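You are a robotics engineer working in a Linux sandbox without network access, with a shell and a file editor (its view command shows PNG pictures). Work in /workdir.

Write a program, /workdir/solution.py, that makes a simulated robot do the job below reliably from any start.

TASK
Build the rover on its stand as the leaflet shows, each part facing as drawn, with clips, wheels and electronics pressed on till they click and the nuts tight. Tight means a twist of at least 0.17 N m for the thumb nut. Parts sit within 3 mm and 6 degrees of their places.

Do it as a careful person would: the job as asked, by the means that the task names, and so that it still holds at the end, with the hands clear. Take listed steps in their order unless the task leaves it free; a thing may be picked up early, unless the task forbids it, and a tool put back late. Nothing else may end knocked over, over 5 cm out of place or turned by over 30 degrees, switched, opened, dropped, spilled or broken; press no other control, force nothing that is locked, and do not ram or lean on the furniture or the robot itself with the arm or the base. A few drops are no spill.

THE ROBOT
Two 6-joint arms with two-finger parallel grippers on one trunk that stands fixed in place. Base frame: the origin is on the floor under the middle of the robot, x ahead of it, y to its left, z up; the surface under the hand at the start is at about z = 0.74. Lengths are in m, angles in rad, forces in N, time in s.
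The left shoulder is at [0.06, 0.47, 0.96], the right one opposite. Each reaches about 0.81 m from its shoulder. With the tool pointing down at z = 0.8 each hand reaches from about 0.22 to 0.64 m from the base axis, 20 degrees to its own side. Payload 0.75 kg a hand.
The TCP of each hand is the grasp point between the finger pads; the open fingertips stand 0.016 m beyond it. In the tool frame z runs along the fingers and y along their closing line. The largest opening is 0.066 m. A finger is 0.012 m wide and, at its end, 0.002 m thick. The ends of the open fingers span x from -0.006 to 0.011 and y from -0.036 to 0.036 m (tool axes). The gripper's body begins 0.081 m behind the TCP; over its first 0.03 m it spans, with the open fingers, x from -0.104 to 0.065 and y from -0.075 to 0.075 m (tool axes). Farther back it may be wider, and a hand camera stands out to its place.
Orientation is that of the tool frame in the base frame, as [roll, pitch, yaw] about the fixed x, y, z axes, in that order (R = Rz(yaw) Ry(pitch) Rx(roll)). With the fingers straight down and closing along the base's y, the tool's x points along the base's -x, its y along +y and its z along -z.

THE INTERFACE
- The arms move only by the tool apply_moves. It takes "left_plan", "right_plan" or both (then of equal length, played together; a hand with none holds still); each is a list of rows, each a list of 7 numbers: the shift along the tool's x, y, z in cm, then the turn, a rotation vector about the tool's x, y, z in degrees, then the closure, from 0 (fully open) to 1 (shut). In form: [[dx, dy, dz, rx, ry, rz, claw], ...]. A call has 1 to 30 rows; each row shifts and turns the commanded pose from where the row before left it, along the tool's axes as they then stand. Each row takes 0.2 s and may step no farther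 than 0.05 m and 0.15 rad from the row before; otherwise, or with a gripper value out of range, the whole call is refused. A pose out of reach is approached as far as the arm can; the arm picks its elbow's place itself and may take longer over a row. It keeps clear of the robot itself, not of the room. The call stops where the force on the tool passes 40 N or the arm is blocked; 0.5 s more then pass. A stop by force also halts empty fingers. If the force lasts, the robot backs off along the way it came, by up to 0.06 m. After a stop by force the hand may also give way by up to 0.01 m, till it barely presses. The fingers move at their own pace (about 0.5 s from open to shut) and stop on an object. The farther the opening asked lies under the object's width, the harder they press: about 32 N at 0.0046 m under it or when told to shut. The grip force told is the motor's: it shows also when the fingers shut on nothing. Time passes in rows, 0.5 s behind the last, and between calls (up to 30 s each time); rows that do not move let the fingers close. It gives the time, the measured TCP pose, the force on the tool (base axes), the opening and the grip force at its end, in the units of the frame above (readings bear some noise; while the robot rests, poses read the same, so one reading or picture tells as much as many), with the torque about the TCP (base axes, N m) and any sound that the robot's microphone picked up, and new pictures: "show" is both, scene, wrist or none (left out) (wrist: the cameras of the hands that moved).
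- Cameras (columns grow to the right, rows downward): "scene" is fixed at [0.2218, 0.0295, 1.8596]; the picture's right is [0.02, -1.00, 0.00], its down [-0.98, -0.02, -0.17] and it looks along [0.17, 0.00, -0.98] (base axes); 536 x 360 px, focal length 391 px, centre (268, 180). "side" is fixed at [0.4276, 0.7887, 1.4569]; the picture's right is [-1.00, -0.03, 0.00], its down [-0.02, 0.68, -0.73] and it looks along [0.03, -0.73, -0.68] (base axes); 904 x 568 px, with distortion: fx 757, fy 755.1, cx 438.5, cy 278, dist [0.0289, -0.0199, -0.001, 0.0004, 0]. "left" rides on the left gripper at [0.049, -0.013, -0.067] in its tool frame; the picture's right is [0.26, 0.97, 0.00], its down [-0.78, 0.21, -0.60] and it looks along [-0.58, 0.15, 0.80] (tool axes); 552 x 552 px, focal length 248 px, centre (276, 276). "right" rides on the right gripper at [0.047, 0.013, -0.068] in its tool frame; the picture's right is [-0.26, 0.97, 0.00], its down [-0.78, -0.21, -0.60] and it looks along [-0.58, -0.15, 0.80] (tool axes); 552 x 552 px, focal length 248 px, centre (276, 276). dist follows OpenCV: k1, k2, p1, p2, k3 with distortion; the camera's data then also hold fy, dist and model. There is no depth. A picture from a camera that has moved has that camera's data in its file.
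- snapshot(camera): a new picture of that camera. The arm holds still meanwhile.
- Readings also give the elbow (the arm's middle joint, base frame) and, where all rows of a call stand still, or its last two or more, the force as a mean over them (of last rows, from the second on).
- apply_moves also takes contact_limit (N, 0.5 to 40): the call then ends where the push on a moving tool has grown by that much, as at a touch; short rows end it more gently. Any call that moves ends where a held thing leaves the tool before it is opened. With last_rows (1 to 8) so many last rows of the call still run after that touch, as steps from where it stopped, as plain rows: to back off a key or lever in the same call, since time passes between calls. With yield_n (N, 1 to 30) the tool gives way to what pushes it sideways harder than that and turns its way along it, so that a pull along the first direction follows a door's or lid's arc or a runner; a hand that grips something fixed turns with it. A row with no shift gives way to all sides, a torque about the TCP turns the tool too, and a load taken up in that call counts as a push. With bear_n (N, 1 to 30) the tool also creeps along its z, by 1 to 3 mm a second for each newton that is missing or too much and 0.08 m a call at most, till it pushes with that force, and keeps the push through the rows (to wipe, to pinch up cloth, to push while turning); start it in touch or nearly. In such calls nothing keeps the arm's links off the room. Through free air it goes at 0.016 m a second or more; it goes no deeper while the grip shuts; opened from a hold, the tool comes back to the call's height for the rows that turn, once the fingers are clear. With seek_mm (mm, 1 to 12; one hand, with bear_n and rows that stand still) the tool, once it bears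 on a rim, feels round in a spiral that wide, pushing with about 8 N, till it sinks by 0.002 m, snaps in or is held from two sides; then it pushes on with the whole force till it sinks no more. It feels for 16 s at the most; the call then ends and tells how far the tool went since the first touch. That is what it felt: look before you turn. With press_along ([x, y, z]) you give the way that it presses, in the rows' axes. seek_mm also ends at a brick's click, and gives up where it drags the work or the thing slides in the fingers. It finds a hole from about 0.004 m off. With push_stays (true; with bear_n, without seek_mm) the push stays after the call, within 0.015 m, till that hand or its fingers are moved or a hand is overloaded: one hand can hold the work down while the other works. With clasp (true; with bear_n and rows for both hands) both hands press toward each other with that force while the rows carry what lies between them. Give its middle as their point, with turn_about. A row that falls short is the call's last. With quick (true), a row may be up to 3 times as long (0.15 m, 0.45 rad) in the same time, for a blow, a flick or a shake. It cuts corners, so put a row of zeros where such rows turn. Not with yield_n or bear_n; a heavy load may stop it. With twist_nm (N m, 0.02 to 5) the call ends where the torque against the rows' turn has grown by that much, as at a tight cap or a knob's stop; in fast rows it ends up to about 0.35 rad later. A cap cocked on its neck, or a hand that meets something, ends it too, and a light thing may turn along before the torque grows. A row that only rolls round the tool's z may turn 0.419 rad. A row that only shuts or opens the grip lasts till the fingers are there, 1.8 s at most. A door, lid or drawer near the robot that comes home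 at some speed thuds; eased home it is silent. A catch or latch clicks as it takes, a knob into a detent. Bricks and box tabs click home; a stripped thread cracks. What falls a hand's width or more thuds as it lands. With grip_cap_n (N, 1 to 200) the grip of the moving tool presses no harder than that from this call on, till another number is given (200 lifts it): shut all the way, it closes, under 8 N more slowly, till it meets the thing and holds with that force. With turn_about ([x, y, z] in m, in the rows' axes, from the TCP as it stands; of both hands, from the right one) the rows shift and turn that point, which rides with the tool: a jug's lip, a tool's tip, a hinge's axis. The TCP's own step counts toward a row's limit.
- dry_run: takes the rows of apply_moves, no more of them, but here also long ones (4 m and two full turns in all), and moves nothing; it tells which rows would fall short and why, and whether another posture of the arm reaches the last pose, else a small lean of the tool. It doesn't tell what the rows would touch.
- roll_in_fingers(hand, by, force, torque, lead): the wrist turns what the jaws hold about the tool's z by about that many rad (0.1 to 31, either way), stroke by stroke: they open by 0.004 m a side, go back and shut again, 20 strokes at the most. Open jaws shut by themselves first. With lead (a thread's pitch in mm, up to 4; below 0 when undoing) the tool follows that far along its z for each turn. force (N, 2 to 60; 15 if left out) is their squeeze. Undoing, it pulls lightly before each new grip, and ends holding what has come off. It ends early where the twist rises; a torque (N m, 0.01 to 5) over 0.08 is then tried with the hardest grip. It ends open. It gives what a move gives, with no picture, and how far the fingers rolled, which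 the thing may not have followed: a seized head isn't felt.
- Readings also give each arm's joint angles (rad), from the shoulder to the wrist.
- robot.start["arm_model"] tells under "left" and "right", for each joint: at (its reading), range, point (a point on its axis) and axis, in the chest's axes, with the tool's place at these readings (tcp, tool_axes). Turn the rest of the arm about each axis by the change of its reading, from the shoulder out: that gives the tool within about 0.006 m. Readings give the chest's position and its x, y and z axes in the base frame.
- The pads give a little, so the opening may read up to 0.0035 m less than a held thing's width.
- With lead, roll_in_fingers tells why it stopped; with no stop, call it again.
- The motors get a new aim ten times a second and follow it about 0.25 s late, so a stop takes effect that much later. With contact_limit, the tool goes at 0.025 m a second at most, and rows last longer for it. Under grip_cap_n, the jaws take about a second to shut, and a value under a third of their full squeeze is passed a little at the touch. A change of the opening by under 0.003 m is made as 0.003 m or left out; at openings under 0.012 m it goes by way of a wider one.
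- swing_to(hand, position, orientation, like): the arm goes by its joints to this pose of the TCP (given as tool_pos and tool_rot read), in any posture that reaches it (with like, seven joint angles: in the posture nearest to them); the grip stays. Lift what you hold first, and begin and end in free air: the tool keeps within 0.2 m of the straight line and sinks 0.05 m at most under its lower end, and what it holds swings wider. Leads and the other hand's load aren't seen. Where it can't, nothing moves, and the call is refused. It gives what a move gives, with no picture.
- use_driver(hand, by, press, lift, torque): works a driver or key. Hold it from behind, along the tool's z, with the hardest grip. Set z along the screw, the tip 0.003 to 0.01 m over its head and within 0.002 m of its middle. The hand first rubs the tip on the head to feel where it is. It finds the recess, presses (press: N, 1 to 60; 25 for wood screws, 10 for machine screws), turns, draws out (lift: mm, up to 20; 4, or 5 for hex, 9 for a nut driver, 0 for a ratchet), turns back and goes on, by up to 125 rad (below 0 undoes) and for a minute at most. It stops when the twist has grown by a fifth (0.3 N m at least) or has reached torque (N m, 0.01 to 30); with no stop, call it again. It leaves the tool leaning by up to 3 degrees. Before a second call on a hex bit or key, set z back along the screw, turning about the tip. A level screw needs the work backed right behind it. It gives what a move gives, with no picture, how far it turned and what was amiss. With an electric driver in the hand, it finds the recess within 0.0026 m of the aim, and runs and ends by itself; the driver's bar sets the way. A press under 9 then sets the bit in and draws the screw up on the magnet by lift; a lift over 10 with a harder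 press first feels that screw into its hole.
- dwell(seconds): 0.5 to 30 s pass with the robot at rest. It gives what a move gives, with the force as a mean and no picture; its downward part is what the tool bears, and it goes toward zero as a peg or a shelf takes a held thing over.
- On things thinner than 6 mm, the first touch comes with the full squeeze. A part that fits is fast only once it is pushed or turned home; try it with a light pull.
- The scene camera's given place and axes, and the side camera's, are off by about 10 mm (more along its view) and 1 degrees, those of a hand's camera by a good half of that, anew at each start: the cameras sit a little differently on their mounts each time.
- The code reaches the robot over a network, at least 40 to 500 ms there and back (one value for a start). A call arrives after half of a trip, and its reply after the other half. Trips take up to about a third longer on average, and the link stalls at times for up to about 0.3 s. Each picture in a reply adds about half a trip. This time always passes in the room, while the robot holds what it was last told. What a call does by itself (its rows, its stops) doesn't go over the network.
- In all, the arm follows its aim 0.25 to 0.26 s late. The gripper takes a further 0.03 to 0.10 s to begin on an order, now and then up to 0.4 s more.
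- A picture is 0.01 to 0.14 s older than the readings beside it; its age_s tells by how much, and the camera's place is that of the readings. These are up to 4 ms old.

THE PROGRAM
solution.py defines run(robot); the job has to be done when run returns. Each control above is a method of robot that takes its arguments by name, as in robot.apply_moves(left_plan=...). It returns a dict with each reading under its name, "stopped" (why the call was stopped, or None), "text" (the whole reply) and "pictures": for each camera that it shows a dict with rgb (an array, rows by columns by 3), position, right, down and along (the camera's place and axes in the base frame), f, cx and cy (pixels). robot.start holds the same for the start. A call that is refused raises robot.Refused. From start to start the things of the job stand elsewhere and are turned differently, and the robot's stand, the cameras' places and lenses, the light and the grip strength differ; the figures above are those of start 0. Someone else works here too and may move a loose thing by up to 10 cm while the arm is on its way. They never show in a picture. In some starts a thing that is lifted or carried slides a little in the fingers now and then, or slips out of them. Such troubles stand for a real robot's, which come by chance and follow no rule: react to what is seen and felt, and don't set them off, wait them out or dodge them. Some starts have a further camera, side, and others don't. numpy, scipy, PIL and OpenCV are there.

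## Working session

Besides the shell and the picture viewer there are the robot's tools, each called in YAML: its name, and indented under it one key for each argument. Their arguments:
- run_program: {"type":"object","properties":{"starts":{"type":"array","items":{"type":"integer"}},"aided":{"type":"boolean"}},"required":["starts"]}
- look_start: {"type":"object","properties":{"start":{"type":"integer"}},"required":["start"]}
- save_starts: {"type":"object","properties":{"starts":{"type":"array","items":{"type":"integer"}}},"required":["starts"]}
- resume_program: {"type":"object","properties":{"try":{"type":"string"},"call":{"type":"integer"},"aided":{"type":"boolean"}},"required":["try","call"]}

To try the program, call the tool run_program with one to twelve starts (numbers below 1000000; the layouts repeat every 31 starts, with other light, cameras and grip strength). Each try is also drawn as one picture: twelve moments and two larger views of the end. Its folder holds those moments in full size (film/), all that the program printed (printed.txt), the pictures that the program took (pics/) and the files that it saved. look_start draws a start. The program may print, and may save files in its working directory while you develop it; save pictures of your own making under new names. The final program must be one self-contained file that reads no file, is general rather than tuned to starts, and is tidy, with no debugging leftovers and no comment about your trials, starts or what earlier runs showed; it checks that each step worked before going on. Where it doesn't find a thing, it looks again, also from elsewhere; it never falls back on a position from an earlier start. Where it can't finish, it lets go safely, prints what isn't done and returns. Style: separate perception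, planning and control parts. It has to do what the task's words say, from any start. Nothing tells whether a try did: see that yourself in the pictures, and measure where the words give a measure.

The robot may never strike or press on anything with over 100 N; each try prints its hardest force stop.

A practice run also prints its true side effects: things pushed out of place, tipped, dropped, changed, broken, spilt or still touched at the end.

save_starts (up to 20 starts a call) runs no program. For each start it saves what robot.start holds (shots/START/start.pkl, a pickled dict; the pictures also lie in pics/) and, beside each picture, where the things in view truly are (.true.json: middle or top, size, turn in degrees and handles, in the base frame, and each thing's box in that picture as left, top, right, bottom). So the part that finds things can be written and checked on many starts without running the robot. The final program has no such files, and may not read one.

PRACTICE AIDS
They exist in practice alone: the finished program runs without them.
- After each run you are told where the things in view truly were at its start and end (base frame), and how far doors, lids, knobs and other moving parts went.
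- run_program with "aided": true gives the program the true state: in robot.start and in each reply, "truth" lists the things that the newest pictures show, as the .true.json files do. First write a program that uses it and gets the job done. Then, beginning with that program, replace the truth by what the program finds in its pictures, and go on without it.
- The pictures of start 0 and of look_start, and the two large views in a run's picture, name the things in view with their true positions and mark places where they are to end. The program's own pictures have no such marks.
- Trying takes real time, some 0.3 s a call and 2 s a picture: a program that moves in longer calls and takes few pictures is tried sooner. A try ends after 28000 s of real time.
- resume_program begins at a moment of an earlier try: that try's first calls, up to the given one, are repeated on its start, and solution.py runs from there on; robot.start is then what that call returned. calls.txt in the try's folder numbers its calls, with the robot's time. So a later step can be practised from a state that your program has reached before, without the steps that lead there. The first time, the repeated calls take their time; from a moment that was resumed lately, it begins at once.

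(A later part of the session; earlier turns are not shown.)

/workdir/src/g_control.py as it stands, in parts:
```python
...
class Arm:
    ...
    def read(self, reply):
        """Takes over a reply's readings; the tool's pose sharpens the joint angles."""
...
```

```bash
cd /workdir && cat src/d_map.py src/e_finder.py src/f_planning.py
```

```text
# ======================================================================================
# Perception: the map of the table, and the arms' calibration against it
# ======================================================================================

def soften(information, covariance):
    """Information that is left when a further error is added."""
    return np.linalg.solve(np.eye(6) + information @ covariance, information)


class Calibration:
    """What parts one arm's readings from the truth: joint offsets, bending under weight and the camera's mount."""

    SPREAD = np.r_[np.array([1.2, 1.2, 1.2, 2, 2, 3.5]) * DEG, 1e-6, 0.0015, 0.003, 0.01, 0.015, 1e-6,
                   [7] * 3, [0.7 * DEG] * 3]

    def __init__(self, chain, mount):
        self.chain, self.first_mount = chain, mount
        self.values, self.prior = np.zeros(18), np.diag(self.SPREAD ** -2)

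    def error(self, q):
        return self.values[:6] + self.values[6:12] * self.chain.links(q)[2]

    def true(self, reading):
        return reading + self.error(reading)

    def reading(self, q):
        return q - self.error(q - self.values[:6])

    def mount(self):
        return twist(self.values[12:], FINGERTIP) @ self.first_mount

    def camera(self, reading):
        return self.chain.tool(self.true(reading)) @ self.mount()

    def slopes(self, readings, points):
        """How points that ride with the camera move and turn with each value."""
        origins, axes, torque, T = self.chain.links(self.true(readings))
        joints = carried_along(points[:, None], origins, axes)
        tool_axes, tip = T[:, :3, :3].transpose(0, 2, 1), T[:, :3, :3] @ FINGERTIP + T[:, :3, 3]
        shifts = np.concatenate([tool_axes, 0 * tool_axes], -1)
        slopes = [joints, joints * torque[..., None], shifts, carried_along(points[:, None], tip[:, None], tool_axes)]
        return T @ self.mount(), np.concatenate(slopes, 1).transpose(0, 2, 1)

    def find_fingers(self, pictures):
        """Takes the camera's mount from where the open fingers show, against the background of several pictures."""
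        view = copy.copy(pictures[0])
        view.levels, view.hidden = np.mean([p.levels for p in pictures], 0).astype(np.uint16), 0 * view.hidden
        fingers, fits = Thing(finger_shape(OPENING), np.eye(4)), []
        for depth in (-12, -6, 0, 6, 12):
            view.T = self.first_mount
            for _, T in match_poses(view, fingers.shape, [pose(view.T[:3, 2] * depth)], 20, level=False):
                view.T = inv(T) @ self.first_mount
                fit = Fit([(view, fingers)], [Tie(view, 7, 0.6 * DEG)]).run(8)
                fits.append((fit.quality(fingers)[0], view.T, fit.information))
        quality, self.first_mount, information = max(fits, key=lambda entry: entry[0])
        note("fingers", round(quality, 2), self.first_mount[:3, 3])  #D
        lever = np.eye(6)
        lever[:3, 3:] = np.cross(np.eye(3), self.first_mount[:3, 3] - FINGERTIP).T
        self.prior[12:, 12:] = soften(lever.T @ information @ lever, np.diag(np.repeat([0.3, 0.4 * DEG], 3) ** 2))


class WristPicture(Picture):
    """A picture from a hand's camera, with the fingers left out."""

    def __init__(self, data, calibration, reading, opening, holding):
        super().__init__(data)
        self.calibration, self.reading, self.opening, self.holding = calibration, reading, opening, holding
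        self.screen()

    def place(self):
        self.T = self.calibration.camera(self.reading)

    def screen(self):
        self.place()
        tool = inv(self.calibration.mount())
        self.hidden = self.cover([Thing(finger_root_shape(self.opening), self.T @ tool)], 10)
        if self.holding:
            self.riders = [Thing(finger_shape(self.opening, 0.7), tool)]
        else:
            self.hidden |= self.cover([Thing(finger_shape(self.opening, 0.7), self.T @ tool)], 2)


class Part(Thing):
    """A thing of a known kind at one place. Once it has moved, a new Part stands for it."""

    def __init__(self, kind, T):
        super().__init__(kind.shape, T)
        self.kind, self.body = kind, kind.body

    def middle(self):
        return apply(self.T, self.shape.centre)


class Sighting:
    """Where one picture shows a part, relative to the camera."""

    def __init__(self, outline, part):
        picture = outline.picture
        self.calibration, self.reading, self.part = picture.calibration, picture.reading, part
        self.seen, information = outline.evidence()
        ray = inv(self.seen)[:3, 3] - part.shape.centre
        extent = np.ptp(picture.project(outline.points()), axis=0).mean() + 1
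        floor = np.diag(np.repeat([0.2 + 0.001 * norm(ray), 0.2 * DEG + 0.3 / extent], 3) ** 2)
        floor[:3, :3] += np.outer(ray, ray) * (0.5 / extent) ** 2
        if part.kind.axle is not None:
            floor[3:, 3:] += 1e4 * np.outer(part.kind.axle, part.kind.axle)
        self.information = soften(information, floor)


class World:
    """What stands where, as far as the pictures have told."""

    def __init__(self, calibrations):
        self.calibrations, self.sightings = calibrations, []
        self.parts, self.clutter = [], [Thing(trunk_shape(), np.eye(4))]

    def of(self, kind):
        return [part for part in self.parts if part.kind is kind]

    def obstacles(self, without=None, clutter=True):
        return [Thing(part.body, part.T) for part in self.parts if part is not without] + self.clutter * clutter

    def register(self, picture, reach=4, parts=None, slack=1.0):
        """Sets a picture's camera by the known parts in it, and notes where it shows them. Returns their qualities."""
        parts = [part for part in (self.parts if parts is None else parts)
                 if picture.share_seen(part) > 0.15 and norm(part.middle() - picture.T[:3, 3]) < 12 * part.shape.radius + 200]
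        stand_ins = [Thing(part.shape, part.T) for part in parts]
        ties = [Tie(picture, 2 * slack, 0.4 * DEG * slack)] + [Tie(thing, slack, slack * DEG) for thing in stand_ins]
        others = [part for part in self.parts if part not in parts]
        fit = Fit([(picture, thing) for thing in stand_ins], ties, others).run(reach, 400)
        qualities = {}
        for part, outline in zip(parts, fit.outlines):
            if outline.weight.sum() > 6:
                qualities[part] = outline.quality()
                if qualities[part] > 0.4:
                    self.sightings.append(Sighting(outline, part))
        return qualities

    def adjust(self, rounds=3):
        """Finds the calibrations and the parts' poses that agree best with all sightings."""
        parts = list(dict.fromkeys(sighting.part for sighting in self.sightings))
        first = 18 * len(self.calibrations)
        slots = {part: first + 6 * k + np.arange(6) for k, part in enumerate(parts)}
        for turn in range(rounds):
            leniency = 4.0 * 3 ** (rounds - 1 - turn)
            information, pull = np.zeros((first + 6 * len(parts),) * 2), np.zeros(first + 6 * len(parts))
            for number, calibration in enumerate(self.calibrations):
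                own = 18 * number + np.arange(18)
                information[np.ix_(own, own)] += calibration.prior
                pull[own] -= calibration.prior @ calibration.values
                for part, slope, weights, miss in self.terms(calibration, leniency):
                    index = np.r_[own, slots[part]]
                    information[np.ix_(index, index)] += slope.T @ weights @ slope
                    pull[index] -= slope.T @ weights @ miss
            for part, index in slots.items():
                weights, miss = self.lying(part, leniency)
                information[index, index] += weights + np.repeat([30.0, 0.3], 3) ** -2
                pull[index] += weights * miss
            change = np.linalg.solve(information, pull)
            for number, calibration in enumerate(self.calibrations):
                calibration.values = calibration.values + change[18 * number:18 * number + 18]
            for part, index in slots.items():
                part.T = twist(change[index], part.T[:3, 3]) @ part.T

    def terms(self, calibration, leniency):
        """For each sighting by one arm: its part, and the slope, weights and size of its miss."""
        sightings = [sighting for sighting in self.sightings if sighting.calibration is calibration]
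        if not sightings:
            return
        cameras, slopes = calibration.slopes(np.array([s.reading for s in sightings]),
                                             np.array([s.part.T[:3, 3] for s in sightings]))
        for sighting, camera, slope in zip(sightings, cameras, slopes):
            seen = camera @ sighting.seen
            T = sighting.part.T if sighting.part.kind.axle is None else sighting.part.kind.nearest(sighting.part.T, seen)
            axes = np.kron(np.eye(2), seen[:3, :3])
            miss, weights = gap(seen, T), axes @ sighting.information @ axes.T
            sighting.miss, sighting.chi = miss, miss @ weights @ miss  #D
            yield sighting.part, np.c_[-slope, np.eye(6)], weights / (1 + miss @ weights @ miss / leniency ** 2), miss

    @staticmethod
    def lying(part, leniency):
        """Weights and misses of a part's height and lean, if it seems to lie flat."""
        miss = gap(part.T, part.kind.settled(part.T))
        weights = np.array([0, 0, 0.3 ** -2, (0.2 * DEG) ** -2, (0.2 * DEG) ** -2, 0])
        if part.kind not in (STAND, LEAFLET):
            weights = weights / (1 + weights @ miss ** 2 / (1.5 * leniency) ** 2) ** 2
        return weights, miss


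# ======================================================================================
# Perception: finding things
# ======================================================================================

def placed(T, x, y, yaw):
    return pose((x, y, 0), rot(yaw * EZ)) @ T


def find_fixture(picture, kind, xs, ys, yaws, others=()):
    """The quality and pose of the best place for a large, upright thing around the points of a grid."""
    found, lying = [], (kind.rests + kind.perches)[0]
    for x, y in itertools.product(xs, ys):
        poses = [placed(lying, x, y, yaw * DEG) for yaw in yaws]
        found += match_poses(picture, kind.shape, poses, 0.6 * (xs[1] - xs[0]), others)[:1]
    results = [(0.0, None)]
    for _, T in sorted(found, key=lambda entry: -entry[0])[:5]:
        part = Part(kind, T)
        fit = Fit([(picture, part)], [Tie(part, (15, 15, 3), (DEG, DEG, 0.1))], others).run(6, 300)
        quality, length = fit.quality(part)
        results.append((quality * length / (length + 30), part.T))
    return max(results, key=lambda entry: entry[0])


def find_leaflet(picture):
    return find_fixture(picture, LEAFLET, (580, 700, 820), range(-240, 241, 120), range(-28, 29, 4))


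def find_stand(picture, others):
    return find_fixture(picture, STAND, (380, 480, 580), range(-200, 201, 100), range(-120, -59, 6), others)


def blobs(picture, mask, height, least, most):
    """Places over the table of the patches of a mask whose area, in square mm, lies in a range."""
    _, _, stats, middles = cv2.connectedComponentsWithStats(mask.astype(np.uint8))
    spots = picture.on_level(middles[1:], TABLE_Z + height)
    rays = spots - picture.T[:3, 3]
    depth = rays @ picture.T[:3, 2]
    area = stats[1:, 4] * (depth / picture.f) ** 2 * depth / np.linalg.norm(rays, axis=1)
    return spots[(area > least) & (area < most) & (np.abs(spots[:, 0] - 520) < 340) & (np.abs(spots[:, 1]) < 720)]


def follow_up(picture, part, reach, others):
    """Finds a known part in a picture whose camera is only roughly known, and moves the camera to suit."""
    poses = [spin(yaw * DEG * EZ, part.middle()) @ part.T for yaw in range(-9, 10, 3)]
    poses = [pose(unit(part.middle() - picture.T[:3, 3]) * depth) @ T for T in poses for depth in (-14, 0, 14)]
    first, results = picture.T, [(0.0, picture.T)]
    for _, T in match_poses(picture, part.shape, poses, reach, level=False)[:3]:
        picture.T = part.T @ inv(T) @ first
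        fit = Fit([(picture, part)], [Tie(picture, 15, 4 * DEG)], others).run(10, 400)
        results.append((fit.quality(part)[0], picture.T))
    quality, picture.T = max(results, key=lambda entry: entry[0])
    return quality


class Finder:
    """Finds loose parts in a set of wrist pictures: patches of colour suggest places, models confirm them."""

    def __init__(self, world, pictures):
        self.world, self.pictures = world, pictures
        self.masks = {picture: self.classify(picture) for picture in pictures}

    @staticmethod
    def classify(picture):
        """A bit for each material that a pixel may show; the bit of metal marks all that stands out from around it."""
        colours = picture.levels / picture.SCALE
        likely = likeness(colours) > 0.35
        level = np.clip(colours.min(-1) * 128, 0, 255).astype(np.uint8)
        around = cv2.medianBlur(level, 25).astype(np.float32)
        odd = (np.abs(level - around) > 0.11 * around + 2).astype(np.uint8)
        likely[..., MATERIAL["metal"]] = cv2.morphologyEx(odd, cv2.MORPH_CLOSE, np.ones((5, 5), np.uint8))
        return (likely @ (1 << np.arange(len(MATERIALS)))).astype(np.uint16)

    def unexplained(self, picture, material):
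        free = (picture.hidden | picture.cover(self.world.parts, 2)) == 0
        return free & (self.masks[picture] >> MATERIAL[material] & 1 > 0)

    def seeds(self, kind):
        """Places where several pictures show a patch that could be of this kind, the likeliest first."""
        size = np.sort(kind.shape.high - kind.shape.low)
        least, most = size[0] * size[1] * kind.patch, size[1] * size[2] * 2
        spots = np.vstack([blobs(picture, self.unexplained(picture, colour), kind.patch_height, least, most)
                           for picture in self.pictures for colour in kind.colours])
        radius, seeds = 8 + 0.25 * size[2], []
        while len(spots):
            near = np.linalg.norm(spots[:, None] - spots, axis=-1) < radius
            group = near[near.sum(1).argmax()]
            seeds.append((int(group.sum()), np.median(spots[group], axis=0)))
            spots = spots[~group]
        return seeds

    def best_views(self, part, count):
        """The pictures that show a part largest and least hidden."""
        worth = []
        for picture in self.pictures:
            seen, eye = picture.share_seen(part), picture.T[:3, 3]
            if seen > 0.3:
                points = apply(part.T, part.shape.points[::len(part.shape.points) // 12])
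                hits = cast([other for other in self.world.parts if other is not part], eye, unit(points - eye))[0]
                seen *= (hits > np.linalg.norm(points - eye, axis=1)).mean()
                worth.append((seen ** 2 / norm(part.middle() - eye), picture))
        worth.sort(key=lambda entry: -entry[0])
        return [picture for value, picture in worth[:count] if value > 0.25 * worth[0][0]]

    def examine(self, kind, spot):
        """The quality and the part that best explain a place."""
        views = self.best_views(Part(kind, placed(kind.stances()[0], *spot[:2], 0)), 5)
        poses = [placed(T, *spot[:2], 0) for T in kind.stances()]
        guesses = []
        for picture in views[:2]:
            ranked = match_poses(picture, kind.shape, poses, 8 + 0.22 * kind.shape.radius, self.world.parts)
            for _, T in distinct(kind, ranked, 4):
                part = Part(kind, T)
                fit = Fit([(view, part) for view in views[:3]], [self.tie(part)], self.world.parts).run(5, 130)
                guesses.append((self.rating(fit, part), part.T))
        results = [(0.0, None)]
        for _, T in distinct(kind, sorted(guesses, key=lambda entry: -entry[0]), 3):
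            part = Part(kind, T)
            fit = Fit([(view, part) for view in views], [self.tie(part)], self.world.parts).run(3, 400)
            results.append((self.rating(fit, part), part))
        note("examine", kind.name, spot, len(views), np.array([r[0] for r in results[1:]]))  #D
        return max(results, key=lambda entry: entry[0])

    @staticmethod
    def tie(part):
        if part.kind is DECK:
            return Tie(part, (5, 5, 6), (5 * DEG, 5 * DEG, 0.1))
        return Tie(part, (4, 4, 2 if part.kind is SPACER else 0.7), (0.7 * DEG, 0.7 * DEG, 0.15))

    @staticmethod
    def rating(fit, part):
        quality, length = fit.quality(part)
        return quality * length / (length + 40)

    def find(self, kind, count):
        """Adds up to so many parts of a kind to the map."""
        found, seeds = [], self.seeds(kind)
        for support, spot in seeds[:count + 8]:
            sure = [entry for entry in found if entry[0] > 0.5]
            if len(sure) >= count and support < 0.5 * min(entry[1] for entry in sure):
                break
            if any(norm((part.middle() - spot)[:2]) < 0.6 * kind.shape.radius for _, _, part in sure):
                continue
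            quality, part = self.examine(kind, spot)
            if quality > 0.3:
                found.append((quality, support, part))
        added = []
        for quality, _, part in sorted(found, key=lambda entry: -entry[0]):
            if len(added) < count and Room(self.world.obstacles(clutter=False)).around(Thing(part.body, part.T)) > -3:
                note("found", kind.name, round(quality, 2), part.middle())  #D
                added.append(part)
                self.world.parts.append(part)
        return added

    def tighten(self, parts=None, reach=4):
        """Lets all pictures correct the map and the calibrations."""
        self.world.sightings = [s for s in self.world.sightings if not any(s.reading is p.reading for p in self.pictures)]
        for picture in self.pictures:
            picture.place()
            self.world.register(picture, reach, parts, reach / 3)
        self.world.adjust()
        for picture in self.pictures:
            picture.place()


def distinct(kind, ranked, count):
    """The first few ranked poses that differ from each other."""
    chosen = []
    for score, T in ranked:
        misses = [gap(kind.nearest(T, other), other) for _, other in chosen]
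        if all(norm(miss[:3]) > 4 or norm(miss[3:]) > 25 * DEG for miss in misses):
            chosen.append((score, T))
        if len(chosen) == count:
            break
    return chosen


# ======================================================================================
# Planning: room around the hand, routes and viewpoints
# ======================================================================================

FAR = 30.0


def clearance(a, b):
    """The least distance between two things (below 0 if they overlap), or FAR if it is more."""
    to_a = inv(a.T) @ b.T
    spheres = a.shape.distances(apply(to_a, b.shape.centres)) - b.shape.radii
    near_a, near_b = (spheres < FAR).any(1), (spheres < FAR).any(0)
    if not near_a.any():
        return FAR
    least = FAR
    for shape, chosen, points in ((a.shape, near_a, apply(to_a, b.shape.probes)),
                                  (b.shape, near_b, apply(inv(to_a), a.shape.probes))):
        centres, radii = shape.centres[chosen], shape.radii[chosen, None]
        low, high = np.maximum((centres - radii).min(0), shape.low), np.minimum((centres + radii).max(0), shape.high)
        points = points[((points > low - least) & (points < high + least)).all(1)]
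        if len(points):
            least = min(least, float(shape.distances(points, chosen).min()))
    return least


class Room:
    """Tells how much room moving things have among obstacles."""

    def __init__(self, obstacles):
        self.obstacles = obstacles
        corners = [apply(thing.T, thing.shape.corners) for thing in obstacles]
        self.low, self.high = np.array([c.min(0) for c in corners]), np.array([c.max(0) for c in corners])

    def around(self, thing, enough=-np.inf):
        """The least distance to an obstacle; the search ends early once it is under enough."""
        corners = apply(thing.T, thing.shape.corners)
        apart = np.maximum(self.low - corners.max(0), corners.min(0) - self.high).max(1)
        least = FAR
        for number in np.argsort(apart):
            if apart[number] >= least or least < enough:
                break
            least = min(least, clearance(thing, self.obstacles[number]))
        return least


def height_over_table(thing):
    return float((thing.shape.corners @ thing.T[2, :3]).min() + thing.T[2, 3] - TABLE_Z)


def straight(chain, T, shift, step=8.0):
    """Postures that move the tool from a pose along a line, as nearly as the joints allow."""
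    shares = np.linspace(0, 1, max(2, int(np.ceil(norm(shift) / step)) + 1))
    poses = np.repeat(T[None], len(shares), 0)
    poses[:, :3, 3] += shares[:, None] * shift
    q = chain.solve(poses)
    q[:, [3, 5]] = np.unwrap(q[:, [3, 5]], axis=0)
    return np.clip(q, chain.LOW + 1e-6, chain.HIGH - 1e-6)


def sweep(start, end, step=20.0):
    """Postures on the way from one to another, about a step apart at the hand."""
    length = np.abs(end - start) @ [600, 600, 500, 150, 250, 110]
    return start + (end - start) * np.linspace(0, 1, int(length / step) + 2)[:, None]


class Router:
    """Finds free ways for a hand and what it holds. Bodies are things placed in the tool's frame."""

    RISES = (0, 45, 90, 150, 230)

    def __init__(self, chain, bodies, room):
        self.chain, self.bodies, self.room = chain, bodies, room

    def margin(self, postures, enough):
        least = FAR
        for T in self.chain.tool(np.array(postures)):
            for body in self.bodies:
                moved = Thing(body.shape, T @ body.T)
                least = min(least, height_over_table(moved), self.room.around(moved, enough))
            if least < enough:
                break
        return least

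    def exits(self, q):
        """Ways up from a posture that come no nearer to anything than is safe."""
        T, needed, ways = self.chain.tool(q), min(self.margin([q], -5) - 1.5, 5), []
        for rise in self.RISES:
            way = np.vstack([q, straight(self.chain, T, rise * EZ, 15)[1:]]) if rise else q[None]
            if rise and (np.abs(np.diff(way, axis=0)).max() > 0.6 or self.margin(way[len(ways[-1]):], needed) < needed):
                break
            ways.append(way)
        return ways

    def route(self, start, end):
        """Legs from one posture to another, or None."""
        pairs = sorted(itertools.product(self.exits(start), self.exits(end)), key=lambda pair: len(pair[0]) + len(pair[1]))
        for wanted, folded in itertools.product((22, 9), (False, True)):
            for up, down in pairs:
                stops = [up[-1], down[-1]]
                if folded:
                    stops[1:1] = [np.r_[q[0], -0.55, 1.9, q[3:]] for q in stops]
                if self.margin(stops, wanted) < wanted:
                    continue
                if all(self.margin(sweep(a, b), wanted) >= wanted for a, b in zip(stops, stops[1:])):
                    return [leg for leg in [up, *zip(stops, stops[1:]), down[::-1]] if len(leg) > 1]
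        return None


def viewpoints(chain, mount, target, distance, direction, near, roll=None):
    """Postures, the best first, in which the camera has a point in the clear part of its picture."""
    aim = mount[:3, :3] @ unit([0, -0.38, 1])
    leans = [rot(lean * DEG * np.array([np.cos(a), np.sin(a), 0])) for lean in (0, 10, 20, 30, 42, 55)
             for a in np.arange(12 if lean else 1) * np.pi / 6]
    rolls = turns(2, np.arange(18) * np.pi / 9) @ turn_onto(aim, EZ)
    R = (turn_onto(EZ, direction) @ np.array(leans)[:, None] @ rolls).reshape(-1, 3, 3)
    poses = np.repeat(np.eye(4)[None], len(R), 0)
    poses[:, :3, :3], poses[:, :3, 3] = R, target - R @ (aim * distance + mount[:3, 3])
    q = chain.solve(poses)
    cost = chain.strain(q) + 2.5 * np.arccos(np.clip(R @ aim @ unit(direction), -1, 1))
    cost += 0.1 * np.abs(q - near).sum(1) if roll is None else 0.6 * np.abs(q[:, 5] - roll)
    return [q[k] for k in np.argsort(cost) if np.isfinite(cost[k])]
```

```bash
cd /workdir && cat src/g_control.py src/h_job.py dev/head.py dev/lib.py dev/t_survey.py build.sh tmp/t2.py tmp/mv.py
```

```text
# ======================================================================================
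# Control: one arm
# ======================================================================================

class Arm:
    """Moves one arm by its joints, allowing for their give and friction. Poses and postures are true ones."""

    STIFFNESS = np.array([45.0, 250, 230, 12, 115, 12])
    SAG = np.array([0, 2.85, 2.0, 0, 4.0, 0]) / 1000
    FRICTION = np.array([2.0, 3.5, 3.0, 1.0, 1.0, 2.0]) / 1000
    LOAD_FRICTION = np.array([0, 1.35, 0.2, 0, 0, 0]) / 1000
    DEADBAND = np.array([0.25, 0.5, 0.5, 1.0, 1.0, 2.0]) / 1000

    def __init__(self, robot, hand):
        self.robot, self.hand, side = robot, hand, 1 if hand == "left" else -1
        self.signs = np.array([-side, 1, 1, -side, 1, -side])
        self.chain = Chain((60, 470 * side, 960))
        self.home = np.array([0.35 * side, -0.5, 2.2, 0, 1.4, 0])
        self.closure, self.trim, self.held = 0.0, np.zeros((3, 6)), None
        self.read(robot.start)
        mount = inv(self.chain.tool(self.reading)) @ Picture(robot.start["pictures"][hand]).T
        self.calibration = Calibration(self.chain, mount)
        self.command, self.lost = self.reading, True

    def read(self, reply):
        """Takes over a reply's readings; the tool's pose sharpens the joint angles."""
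        q = np.array(reply[self.hand + "_joint angles"])[[0, 1, 3, 4, 5, 6]] * self.signs
        told = pose(np.array(reply[self.hand + "_tool_pos"]) * 1000,
                    Rotation.from_euler("xyz", reply[self.hand + "_tool_rot"]).as_matrix())
        origins, axes, _, T = self.chain.links(q)
        weights = np.repeat([1 / 0.08, 1 / 0.001], 3)
        slope = carried_along(T[:3, 3], origins, axes).T * weights[:, None]
        self.reading = q + np.linalg.solve(slope.T @ slope + np.eye(6) / 0.001 ** 2, slope.T @ (gap(T, told) * weights))
        self.opening = reply[self.hand + "_width"] * 1000
        self.force = np.array(reply.get(self.hand + "_mean force") or reply[self.hand + "_ft_force"])
        self.reply = reply

    def posture(self):
        return self.calibration.true(self.reading)

    def tool(self):
        return self.chain.tool(self.posture())

    def lead(self, q, way):
        """How far the command has to lie beyond a posture that is reached in this direction."""
        torque = self.chain.links(q)[2]
        drag = way * (self.FRICTION + self.LOAD_FRICTION * np.abs(torque))
        return drag - self.SAG * torque + self.trim[np.asarray(way, int), np.arange(6)]

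    def synchronise(self):
        """Makes the robot's own aim known again. Only in free air."""
        command = self.reading + self.lead(self.reading, np.zeros(6)) if self.lost is True else self.lost
        T = self.chain.tool(command)
        self.read(self.robot.swing_to(hand=self.hand, position=(T[:3, 3] / 1000).tolist(),
                                      orientation=Rotation.from_matrix(T[:3, :3]).as_euler("xyz").tolist(),
                                      like=np.insert(command * self.signs, 2, 0).tolist()))
        self.command, self.lost = command, False

    def rows(self, commands):
        """Rows of apply_moves that lead through commanded postures, each with the posture it ends in."""
        rows, last = [], self.command
        for command in commands:
            for count in itertools.count(1):
                postures = last + (command - last) * np.linspace(0, 1, count + 1)[:, None]
                poses = self.chain.tool(postures)
                steps = np.array([gap(np.eye(4), inv(a) @ b) for a, b in zip(poses, poses[1:])])
                if np.linalg.norm(steps[:, :3], axis=1).max() < 48 and np.linalg.norm(steps[:, 3:], axis=1).max() < 0.145:
                    break
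            rows += [([*step[:3] / 10, *step[3:] / DEG, self.closure], q) for step, q in zip(steps, postures[1:])]
            last = command
        return rows

    def send(self, rows, **options):
        """Plays rows. Returns False if the robot stopped or fell short."""
        while rows:
            count = 30 if len(rows) > 34 else len(rows) if len(rows) <= 30 else len(rows) - 5
            batch, rows = rows[:count], rows[count:]
            plan = {self.hand + "_plan": [[float(value) for value in row] for row, _ in batch]}
            reply = self.robot.apply_moves(**plan, **({} if rows else options))
            self.read(reply)
            self.command = batch[-1][1]
            if reply["stopped"] or "out of reach" in reply["text"] or "would meet" in reply["text"]:
                note("STOPPED", self.hand, reply["stopped"], reply["text"][:300])  #D
                self.command, self.lost = self.reading, True
                return False
        return True

    def follow(self, path, still=0, push=None, learn=True, **options):
        """Goes through postures, a row for each; at the end it may push with a force (N) at the fingertips."""
        q, command, commands, way = self.reading, self.command, [], np.zeros(6)
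        for goal in self.calibration.reading(np.array(path)):
            way = np.where(np.abs(goal - q) > self.DEADBAND, np.sign(goal - q), 0)
            q = np.where(way, goal, q)
            low, high = q + self.lead(q, -np.ones(6)), q + self.lead(q, np.ones(6))
            command = np.where(way < 0, low, np.where(way > 0, high, np.clip(command, np.minimum(low, high), high)))
            commands.append(command)
        if push is not None:
            origins, axes, _, T = self.chain.links(q)
            torque = carried_along(apply(T, FINGERTIP), origins, axes)[:, :3] @ push / 1000
            commands += [command + share * torque / self.STIFFNESS for share in (0.35, 0.7, 1)]
        done = self.send(self.rows(commands + commands[-1:] * still), **options)
        note_move(self, q, way)  #D
        if done and learn and push is None:
            self.trim[way.astype(int), np.arange(6)] += 0.35 * np.clip(q - self.reading, -0.01, 0.01) * np.abs(way)
        return done

    def paced(self, leg, speed):
        """Postures along a leg, a row apart, that start and end gently. Speed: mm a row."""
        leg = np.array(leg)
        fine = np.vstack([leg[:1]] + [sweep(a, b, 40)[1:] for a, b in zip(leg, leg[1:])])
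        poses = self.chain.tool(fine)
        steps = np.array([gap(a, b) for a, b in zip(poses, poses[1:])])
        lengths = np.maximum(np.linalg.norm(steps[:, :3], axis=1) / speed, np.linalg.norm(steps[:, 3:], axis=1) / 0.14)
        marks = np.r_[0, np.cumsum(np.maximum(lengths, np.abs(np.diff(fine, axis=0)).max(1) / 0.2) + 1e-9)]
        count = int(np.ceil(marks[-1] + 1.5))
        pace = np.minimum(1, 0.25 + 0.4 * np.minimum(np.arange(count), np.arange(count)[::-1]))
        at = np.cumsum(pace) / pace.sum() * marks[-1]
        return [np.array([np.interp(mark, marks, column) for column in fine.T]) for mark in at]

    def travel(self, legs, **options):
        if self.lost is not False:
            self.synchronise()
        return self.follow([q for leg in legs for q in self.paced(leg, 40)], **options)

    def set_opening(self, opening):
        self.closure = float(np.clip(1 - opening / OPENING, 0, 1))
        self.send(self.rows([self.command] * 3))

    def picture(self):
        """The picture that came with the last move, or a new one."""
        data = (self.reply.get("pictures") or {}).get(self.hand) if self.reply is not self.robot.start else None
        if data is None:
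            self.send(self.rows([self.command] * 2), show="wrist")
            data = self.reply["pictures"].get(self.hand) or self.robot.snapshot(camera=self.hand)["pictures"][self.hand]
        self.reply = {**self.reply, "pictures": None}
        return WristPicture(data, self.calibration, self.reading, self.opening, self.held is not None)

    def bodies(self):
        """The gripper and its load, in the tool's frame."""
        gripper = Thing(gripper_shape(self.hand, round(self.opening)), np.eye(4))
        return [gripper] + ([Thing(self.held.body, self.held.T)] if self.held else [])


# ======================================================================================
# The job
# ======================================================================================

class Trouble(Exception):
    """A step did not go as planned."""


class Station:
    """Both arms and their map: looking and getting about."""

    def __init__(self, robot):
        self.robot = robot
        self.arms = [Arm(robot, hand) for hand in HANDS]
        self.world = World([arm.calibration for arm in self.arms])

    def router(self, arm):
        return Router(arm.chain, arm.bodies(), Room(self.world.obstacles()))

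    def go(self, arm, q, **options):
        """Takes an arm to a posture by a free way, after sending the other one home."""
        for other in self.arms:
            if other is not arm and np.abs(other.posture() - other.home).max() > 0.2 and q is not arm.home:
                self.go(other, other.home)
        legs = self.router(arm).route(arm.posture(), q)
        if legs is None:
            raise Trouble("no free way")
        if not arm.travel(legs, **options):
            raise Trouble("the arm was stopped on its way")

    def view(self, arm, target, distance, direction=-EZ, roll=None):
        """A picture of a point from about that far and that direction, or None if there is no such place."""
        router = self.router(arm)
        for q in viewpoints(arm.chain, arm.calibration.mount(), target, distance, direction, arm.posture(), roll)[:60]:
            if router.margin([q], 25) >= 25:
                self.go(arm, q, still=2, show="wrist")
                return arm.picture()
        return None

    def get_bearings(self):
        """Finds the leaflet and the stand in the fixed cameras, and calibrates both arms on the stand."""
        for arm in self.arms:
            arm.lost = arm.home
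            arm.synchronise()
        cameras = [name for name in ("scene", "side") if name in self.robot.start["pictures"]]
        pictures = [Picture(self.robot.snapshot(camera=name)["pictures"][name]) for name in cameras]
        leaflet = Part(LEAFLET, max(map(find_leaflet, pictures), key=lambda entry: entry[0])[1])
        stand = Part(STAND, max((find_stand(p, [leaflet]) for p in pictures), key=lambda entry: entry[0])[1])
        note("leaflet", leaflet.T[:3, 3], "stand", stand.T[:3, 3])  #D
        self.world.parts += [leaflet, stand]
        for arm in self.arms:
            outward = unit((stand.middle() - arm.chain.shoulder) * [1, 1, 0])
            aside = np.cross(EZ, outward)
            views = [(260, 0.3, 0, 0), (230, 0.4, 0.5, 1.3), (230, 0.4, -0.5, -1.3), (230, 1.0, 0, 0), (220, 0.7, 0, 2.6)]
            pictures = [self.view(arm, stand.middle(), distance, unit(out * outward + side * aside - EZ), roll)
                        for distance, out, side, roll in views]
            pictures = [picture for picture in pictures if picture]
            arm.calibration.find_fingers(pictures)
            for picture in pictures:
                picture.screen()
                quality = follow_up(picture, stand, 80, [leaflet])
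                note("stand view", round(quality, 2), gap(picture.T, arm.calibration.camera(picture.reading)))  #D
                if quality > 0.4:
                    self.world.register(picture, 2, [stand])
                    self.world.adjust(5)

    def survey(self):
        """Pictures of the whole table."""
        pictures = []
        for arm in self.arms[::-1]:
            side = np.sign(arm.chain.shoulder[1])
            for x, y in ((300, 80), (480, 80), (660, 120), (660, 320), (480, 290), (300, 290), (320, 500), (490, 500), (660, 520)):
                pictures.append(self.view(arm, np.array([x, y * side, TABLE_Z]), 320))
        return [picture for picture in pictures if picture]
import pickle as _pickle, os as _os, time as _time, sys as _sys, traceback as _tb
np.set_printoptions(precision=2,suppress=True,linewidth=220)
_LOG=[None];_CALLS=[0];_T0=_time.process_time();_SIM=[0]
def note(*a):
    s=f'[{_CALLS[0]} {_SIM[0]:.0f}s cpu{_time.process_time()-_T0:.0f}] '+' '.join(str(x) for x in a)
    if _LOG[0]: _LOG[0].write(s+'\n');_LOG[0].flush()
    else: print(s)
_MOVES=[]
def note_move(arm,q,way): _MOVES.append((_CALLS[0],arm.hand,q,way,arm.reading,arm.command,arm.force,arm.trim.copy()))
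class Recorder:
    def __init__(s,robot):
        s.robot=robot;s.start=robot.start;s.Refused=robot.Refused;s.f=open('tape.pkl','wb');s.dump('start',{},robot.start)
    def dump(s,name,k,r):
        r=dict(r)
        if name!='start' and r.get('pictures'): r['pictures']={c:{a:(cv2.imencode('.png',b)[1] if a=='rgb' else b) for a,b in p.items()} for c,p in r['pictures'].items()}
        _pickle.dump((_CALLS[0],name,k,r),s.f);s.f.flush()
    def __getattr__(s,name):
        def call(**k):
            _CALLS[0]+=1
            r=getattr(s.robot,name)(**k);_SIM[0]=r.get('time_s',_SIM[0]);s.dump(name,k,r);return r
        return call
def read_tape(path):
    out=[]
    with open(path,'rb') as f:
        while True:
            try: out.append(_pickle.load(f))
            except (EOFError,_pickle.UnpicklingError): return out
def unpack(r):
    r=dict(r)
    if r.get('pictures'): r['pictures']={c:{a:(cv2.imdecode(b,1) if a=='rgb' and b.ndim<3 else b) for a,b in p.items()} for c,p in r['pictures'].items()}
    return r
class Replay:
    class Refused(Exception): pass
    class End(BaseException): pass
    def __init__(s,path,at=None):
        s.tape=read_tape(path+'/tape.pkl');s.start=s.tape[0][3];s.k=0
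        if at is not None: s.k=[t[0] for t in s.tape].index(at)
    def __getattr__(s,name):
        def call(**k):
            s.k+=1
            if s.k>=len(s.tape): raise s.End()
            n,nm,kk,r=s.tape[s.k];_CALLS[0]=n;_SIM[0]=r.get('time_s',_SIM[0])
            assert nm==name,(n,nm,name)
            return unpack(r)
        return call
class _P(_pickle.Pickler):
    def persistent_id(s,o):
        if isinstance(o,(Recorder,Replay)): return ('robot',)
        if isinstance(o,Kind): return ('kind',o.name)
        if isinstance(o,type) and globals().get(o.__name__) is o and o.__module__==Kind.__module__: return ('class',o.__name__)
        if isinstance(o,Shape):
            for k in globals().values():
                if isinstance(k,Kind):
                    if k.shape is o: return ('shape',k.name)
                    if k.body is o: return ('body',k.name)
    def reducer_override(s,o):
        if type(o).__module__==Kind.__module__ and not isinstance(o,type) and hasattr(o,'__dict__') and globals().get(type(o).__name__) is type(o):
            import copyreg
            return copyreg._reconstructor,(type(o),object,None),o.__dict__
        return NotImplemented
def save_state(o,path):
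    with open(path,'wb') as f: _P(f).dump((_CALLS[0],o))
def load_state(path,robot=None):
    kinds={k.name:k for k in globals().values() if isinstance(k,Kind)}
    class U(_pickle.Unpickler):
        def persistent_load(s,p):
            return robot if p[0]=='robot' else globals()[p[1]] if p[0]=='class' else kinds[p[1]] if p[0]=='kind' else getattr(kinds[p[1]],p[0])
    n,o=U(open(path,'rb')).load();_CALLS[0]=n;return o
import sys,pickle,json,os,time,glob
sys.path[:0]=['/workdir/tmp']
for f in sorted(glob.glob('/workdir/src/*.py')): exec(compile(open(f).read(),f,'exec'))
exec(compile(open('/workdir/dev/head.py').read(),'head','exec'))
from mont import mont
from lst2 import things as truth
np.set_printoptions(precision=2,suppress=True,linewidth=200)
def overlay(p,outs,sc=2,size=None,pad=25,label=''):
    uv=np.vstack([p.project(o.points()) for o in outs]+[np.zeros((0,2))])
    if not len(uv): uv=np.array([[200,200],[300,300.]])
    c=(uv.min(0)+uv.max(0))/2;half=np.ptp(uv,axis=0).max()/2+pad
    if size: sc=size/(2*half)
    M=np.array([[sc,0,-(c[0]-half)*sc],[0,sc,-(c[1]-half)*sc]])
    im=cv2.warpAffine(p.rgb[...,::-1].copy(),M,(int(2*half*sc+.5),)*2,flags=cv2.INTER_CUBIC)
    for o in outs:
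        if not len(o.index):continue
        t=o.misses(0.9)[1]
        for q,tt in zip(p.project(o.points())@M[:,:2].T+M[:,2],t):
            cv2.circle(im,tuple((q*16).astype(int)),10,(0,255,0) if tt>0.3 else (0,0,255),-1,cv2.LINE_AA,4)
    cv2.putText(im,'%s %s'%(label,' '.join('%.2f'%o.quality() for o in outs[:4])),(5,20),0,0.6,(0,255,255),2)
    return im
def start(s): return pickle.load(open(f'/workdir/shots/{s}/start.pkl','rb'))
def run(robot):
    _LOG[0]=open('log.txt','w');robot=Recorder(robot)
    try:
        st=Station(robot);st.get_bearings();pics=st.survey()
        save_state((st,pics),'survey.pkl');note('done')
    except Exception: note(_tb.format_exc());print('FAILED')
    _pickle.dump(_MOVES,open('moves.pkl','wb'))
#!/bin/bash
# build.sh TAIL  -> dev build ; build.sh -> final build
cd /workdir
if [ -n "$1" ]; then cat src/*.py dev/head.py "$@" > solution.py; else cat src/*.py | grep -v '  #D$' > solution.py; fi
python3 -c "import ast;ast.parse(open('solution.py').read())"
exec(open('dev/lib.py').read())
NAMES={'rover chassis':CHASSIS,'upper deck':DECK,'rover battery':BATTERY,'rover motor':MOTOR,'tall spacer':SPACER,'rover wheel':WHEEL,'motor clip':CLIP,'thumb nut':NUT}
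KIT=[(CHASSIS,1),(DECK,1),(WHEEL,2),(BATTERY,1),(MOTOR,2),(BOARD,1),(CLIP,2),(BEACON,1),(SENSOR,1),(NUT,4),(SPACER,4)]
for d in sys.argv[1:]:
    s=int(d.split('start')[1]);_LOG[0]=open(f'tmp/find{s}.txt','w');t=time.time()
    st,pics=load_state(d+'/survey.pkl');W=st.world;F=Finder(W,pics)
    F.tighten(reach=6)
    for k,n in KIT:
        F.find(k,n)
        if k in (CHASSIS,DECK,MOTOR,SENSOR,SPACER): F.tighten(reach=4)
    errs=[];out=''
    for th in truth(s):
        k=NAMES[th['name']];c=np.array(th['centre'])*1000
        e=min([p.middle()-c for p in W.of(k)] or [np.ones(3)*999],key=norm);errs.append(e)
        if norm(e[:2])>3 and k is not MOTOR or norm(e)>10: out+=f' {k.name}{e.round()}'
    print(s,'%.0fs'%(time.time()-t),[k.name for k,n in KIT if len(W.of(k))<n],'med',np.median(errs,0),np.median(np.abs(errs),0),out,flush=True)
    save_state((st,pics),f'tmp/found{s}.pkl')
exec(open('dev/lib.py').read())
M=pickle.load(open(sys.argv[1]+'/moves.pkl','rb'))
for n,h,q,way,r,c,f,trim in M[:int(sys.argv[2]) if len(sys.argv)>2 else None]:
    ch=Chain((0,0,0));print(n,h[0],((r-q)*1000).round().astype(int),way.astype(int),((ch.tool(r)-ch.tool(q))[:3,3]@rot([0,0,q[0]])).round(1))
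```

View /workdir/start0/pics/000_side.png

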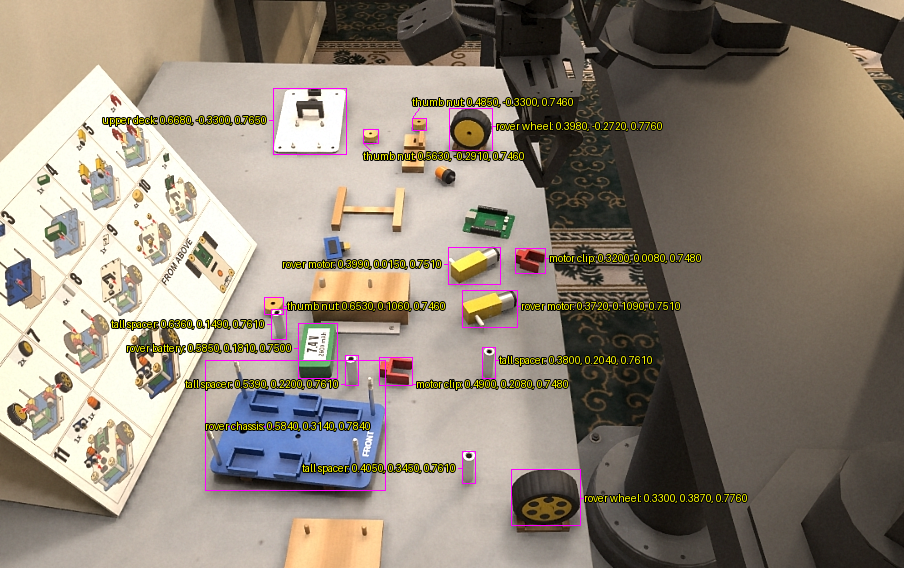

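```bash
cd /workdir && ls runs runs/008_start23 | head -60; cat tmp/v.py tmp/mont.py tmp/lst2.py; python3 -c "
exec(open('dev/lib.py').read())
print(truth(0)[:4])
"
```

```text
runs:
002_start1
004_start0
005_start23
006_start23
007_start23
007_start4
007_start9
008_start23
009_start23
010_start23
011_start23
012_start23
013_start0
013_start1
013_start12
013_start17
013_start19
013_start2
013_start26
013_start6
013_start8
013_start9

runs/008_start23:
calls.txt
film
film.png
log.pkl
pics
printed.txt
solution.py
import pickle,sys,cv2
from mont import *
log=pickle.load(open(sys.argv[1]+'/log.pkl','rb'))
if len(sys.argv)<3: print([(i,n) for i,(n,h,r) in enumerate(log) if i==0 or log[i-1][0]!=n],len(log));sys.exit()
x0,y0,x1,y1,sc,cols=eval(sys.argv[3])
ims=[]
for i in eval(sys.argv[2]):
    n,h,r=log[i]
    im=r['pictures'][h]['rgb'][y0:y1,x0:x1,::-1].copy();im=cv2.resize(im,None,fx=sc,fy=sc,interpolation=cv2.INTER_CUBIC);cv2.putText(im,str(i),(5,25),0,0.8,(0,255,255),2);ims.append(im)
mont(ims,'tmp/a.png',cols)
import cv2,numpy as np
def mont(ims,path,cols=3,scale=1):
    h=max(i.shape[0] for i in ims);w=max(i.shape[1] for i in ims)
    rows=(len(ims)+cols-1)//cols
    o=np.zeros((h*rows,w*cols,3),np.uint8)
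    for j,im in enumerate(ims): o[(j//cols)*h:(j//cols)*h+im.shape[0],(j%cols)*w:(j%cols)*w+im.shape[1]]=im
    if scale!=1:o=cv2.resize(o,None,fx=scale,fy=scale,interpolation=cv2.INTER_CUBIC if scale>1 else cv2.INTER_AREA)
    cv2.imwrite(path,o)
import json,glob,collections,pickle
import numpy as np
def things(s):
    seen={}
    for f in glob.glob(f'shots/{s}/pics/*.true.json'):
        for t in json.load(open(f))['things']:
            seen[(t['name'],tuple(t['centre']))]=t
    return list(seen.values())
if __name__=='__main__':
  for s in range(31):
    T=things(s)
    print(s,' | '.join(f"{t['name'].split()[-1][:4]} {t['centre'][0]:.2f},{t['centre'][1]:.2f},{t['yaw']:.0f}"+(f",t{t['tilt']}" if t['name']=='upper deck' else '') for t in sorted(T,key=lambda t:t['name']) if t['name'] in('rover chassis','upper deck','rover battery','rover motor','rover wheel')))
[{'name': 'rover chassis', 'centre': [0.584, 0.314, 0.784], 'size': [0.105, 0.167, 0.083], 'yaw': -96.0, 'tilt': 0, 'foot_top_z': [0.743, 0.826], 'box': [254, 242, 338, 343]}, {'name': 'upper deck', 'centre': [0.668, -0.33, 0.765], 'size': [0.105, 0.167, 0.032], 'yaw': 2.0, 'tilt': 6, 'foot_top_z': [0.74, 0.789]}, {'name': 'rover battery', 'centre': [0.585, 0.181, 0.75], 'size': [0.07, 0.038, 0.021], 'yaw': -88.0, 'tilt': 0, 'foot_top_z': [0.74, 0.761], 'box': [205, 250, 247, 281]}, {'name': 'rover motor', 'centre': [0.372, 0.109, 0.751], 'size': [0.022, 0.069, 0.036], 'yaw': 47.0, 'tilt': 90, 'foot_top_z': [0.74, 0.762], 'box': [182, 97, 223, 158]}]
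```

```bash
cd /workdir && export OMP_NUM_THREADS=1 OPENBLAS_NUM_THREADS=1; (python3 tmp/t2.py runs/013_start{0,1,2,6,8} > tmp/o1.txt 2>&1 &  python3 tmp/t2.py runs/013_start{9,12,17,19,26} > tmp/o2.txt 2>&1; wait); cat tmp/o1.txt tmp/o2.txt
```

```text
0 32s ['thumb nut', 'spacer'] med [2.45 2.15 0.01] [2.68 2.15 0.12]  upper deck[4. 3. 1.] battery[2. 2. 0.] spacer[-95.  73.  -0.] spacer[3. 2. 0.] clip[ 3.  1. -0.] wheel[5. 2. 0.] thumb nut[ 2.  3. -0.] thumb nut[4. 2. 2.] thumb nut[4. 3. 1.]
1 37s ['spacer'] med [ 7.43  2.06 -0.07] [7.43 2.06 0.13]  chassis[7. 3. 0.] upper deck[ 8.  2. -0.] battery[5. 3. 0.] spacer[ 7.  2. -0.] spacer[ 5.  2. -0.] spacer[ 6.  1. -0.] spacer[57. 77. -0.] wheel[6. 1. 0.] clip[ 8.  2. -0.] wheel[9. 1. 0.] clip[ 6.  2. -0.] thumb nut[ 9.  2. -0.] thumb nut[8. 1. 0.] thumb nut[9. 2. 0.]
2 33s ['spacer'] med [4.01 0.6  0.05] [4.05 0.6  0.09]  chassis[3. 0. 0.] upper deck[ 4.  1. -0.] battery[ 4. -0.  0.] spacer[36. 48. -0.] spacer[-193.   30.   -0.] spacer[ 4.  0. -0.] wheel[3. 1. 0.] clip[ 4.  1. -0.] wheel[4. 1. 0.] clip[ 5.  0. -0.] thumb nut[4. 1. 1.] thumb nut[4. 0. 0.] thumb nut[4. 1. 1.]
6 38s ['spacer'] med [ 8.52 -0.01  0.07] [8.52 0.64 0.22]  chassis[7. 1. 0.] upper deck[10.  1.  0.] battery[ 8. -1.  0.] spacer[ 7.  0. -0.] spacer[ 121. -208.   -0.] spacer[  63. -154.  -15.] spacer[7. 1. 0.] wheel[ 6. -0.  0.] clip[ 9.  0. -0.] wheel[ 8. -0.  0.] clip[ 7. -0. -0.] thumb nut[9. 1. 1.] thumb nut[9. 1. 0.] thumb nut[9. 0. 0.]
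8 40s ['spacer'] med [-0.09 -0.1   0.02] [0.33 0.47 0.14]  spacer[ -96. -261.   15.]
9 30s ['thumb nut'] med [ 0.28 -2.41  0.01] [1.52 2.41 0.13]  chassis[ 1. -4.  0.] upper deck[-3. -2. -0.] battery[ 3. -3.  0.] spacer[-25. -85.  -0.] spacer[ 1. -5.  0.] wheel[-6. -1.  0.] thumb nut[-5. -6.  0.] thumb nut[110. -64.   0.]
12 46s ['thumb nut'] med [ 2.1   1.92 -0.02] [2.33 1.92 0.11]  chassis[4. 2. 0.] battery[4. 2. 0.] spacer[ 2.  2. -0.] spacer[ 4.  3. -0.] spacer[ 3.  3. -0.] wheel[4. 3. 0.] clip[ 2.  2. -0.] thumb nut[-238.   76.    0.]
17 41s [] med [-4.39  2.62 -0.05] [4.39 2.74 0.19]  chassis[-5.  3.  0.] upper deck[-4.  3. -0.] battery[-5.  3.  0.] spacer[-6.  3. -0.] spacer[-5.  2. -0.] spacer[-5.  3. -0.] spacer[-196. -121.   -8.] wheel[-6.  3. -0.] clip[-5.  3. -0.] thumb nut[-2.  4.  0.] thumb nut[-2.  3.  0.]
19 38s [] med [0.76 2.64 0.02] [0.82 2.64 0.21]  chassis[1. 3. 0.] upper deck[-13.  12.  -0.] wheel[2. 3. 0.] clip[ 1.  3. -0.] thumb nut[2. 2. 0.] thumb nut[3. 3. 0.]
26 34s ['spacer'] med [ 0.26 -0.7   0.01] [1.28 0.88 0.2 ]  upper deck[-3. -1.  0.] spacer[ 64. 297.  -4.] thumb nut[-4. -1.  1.]
```

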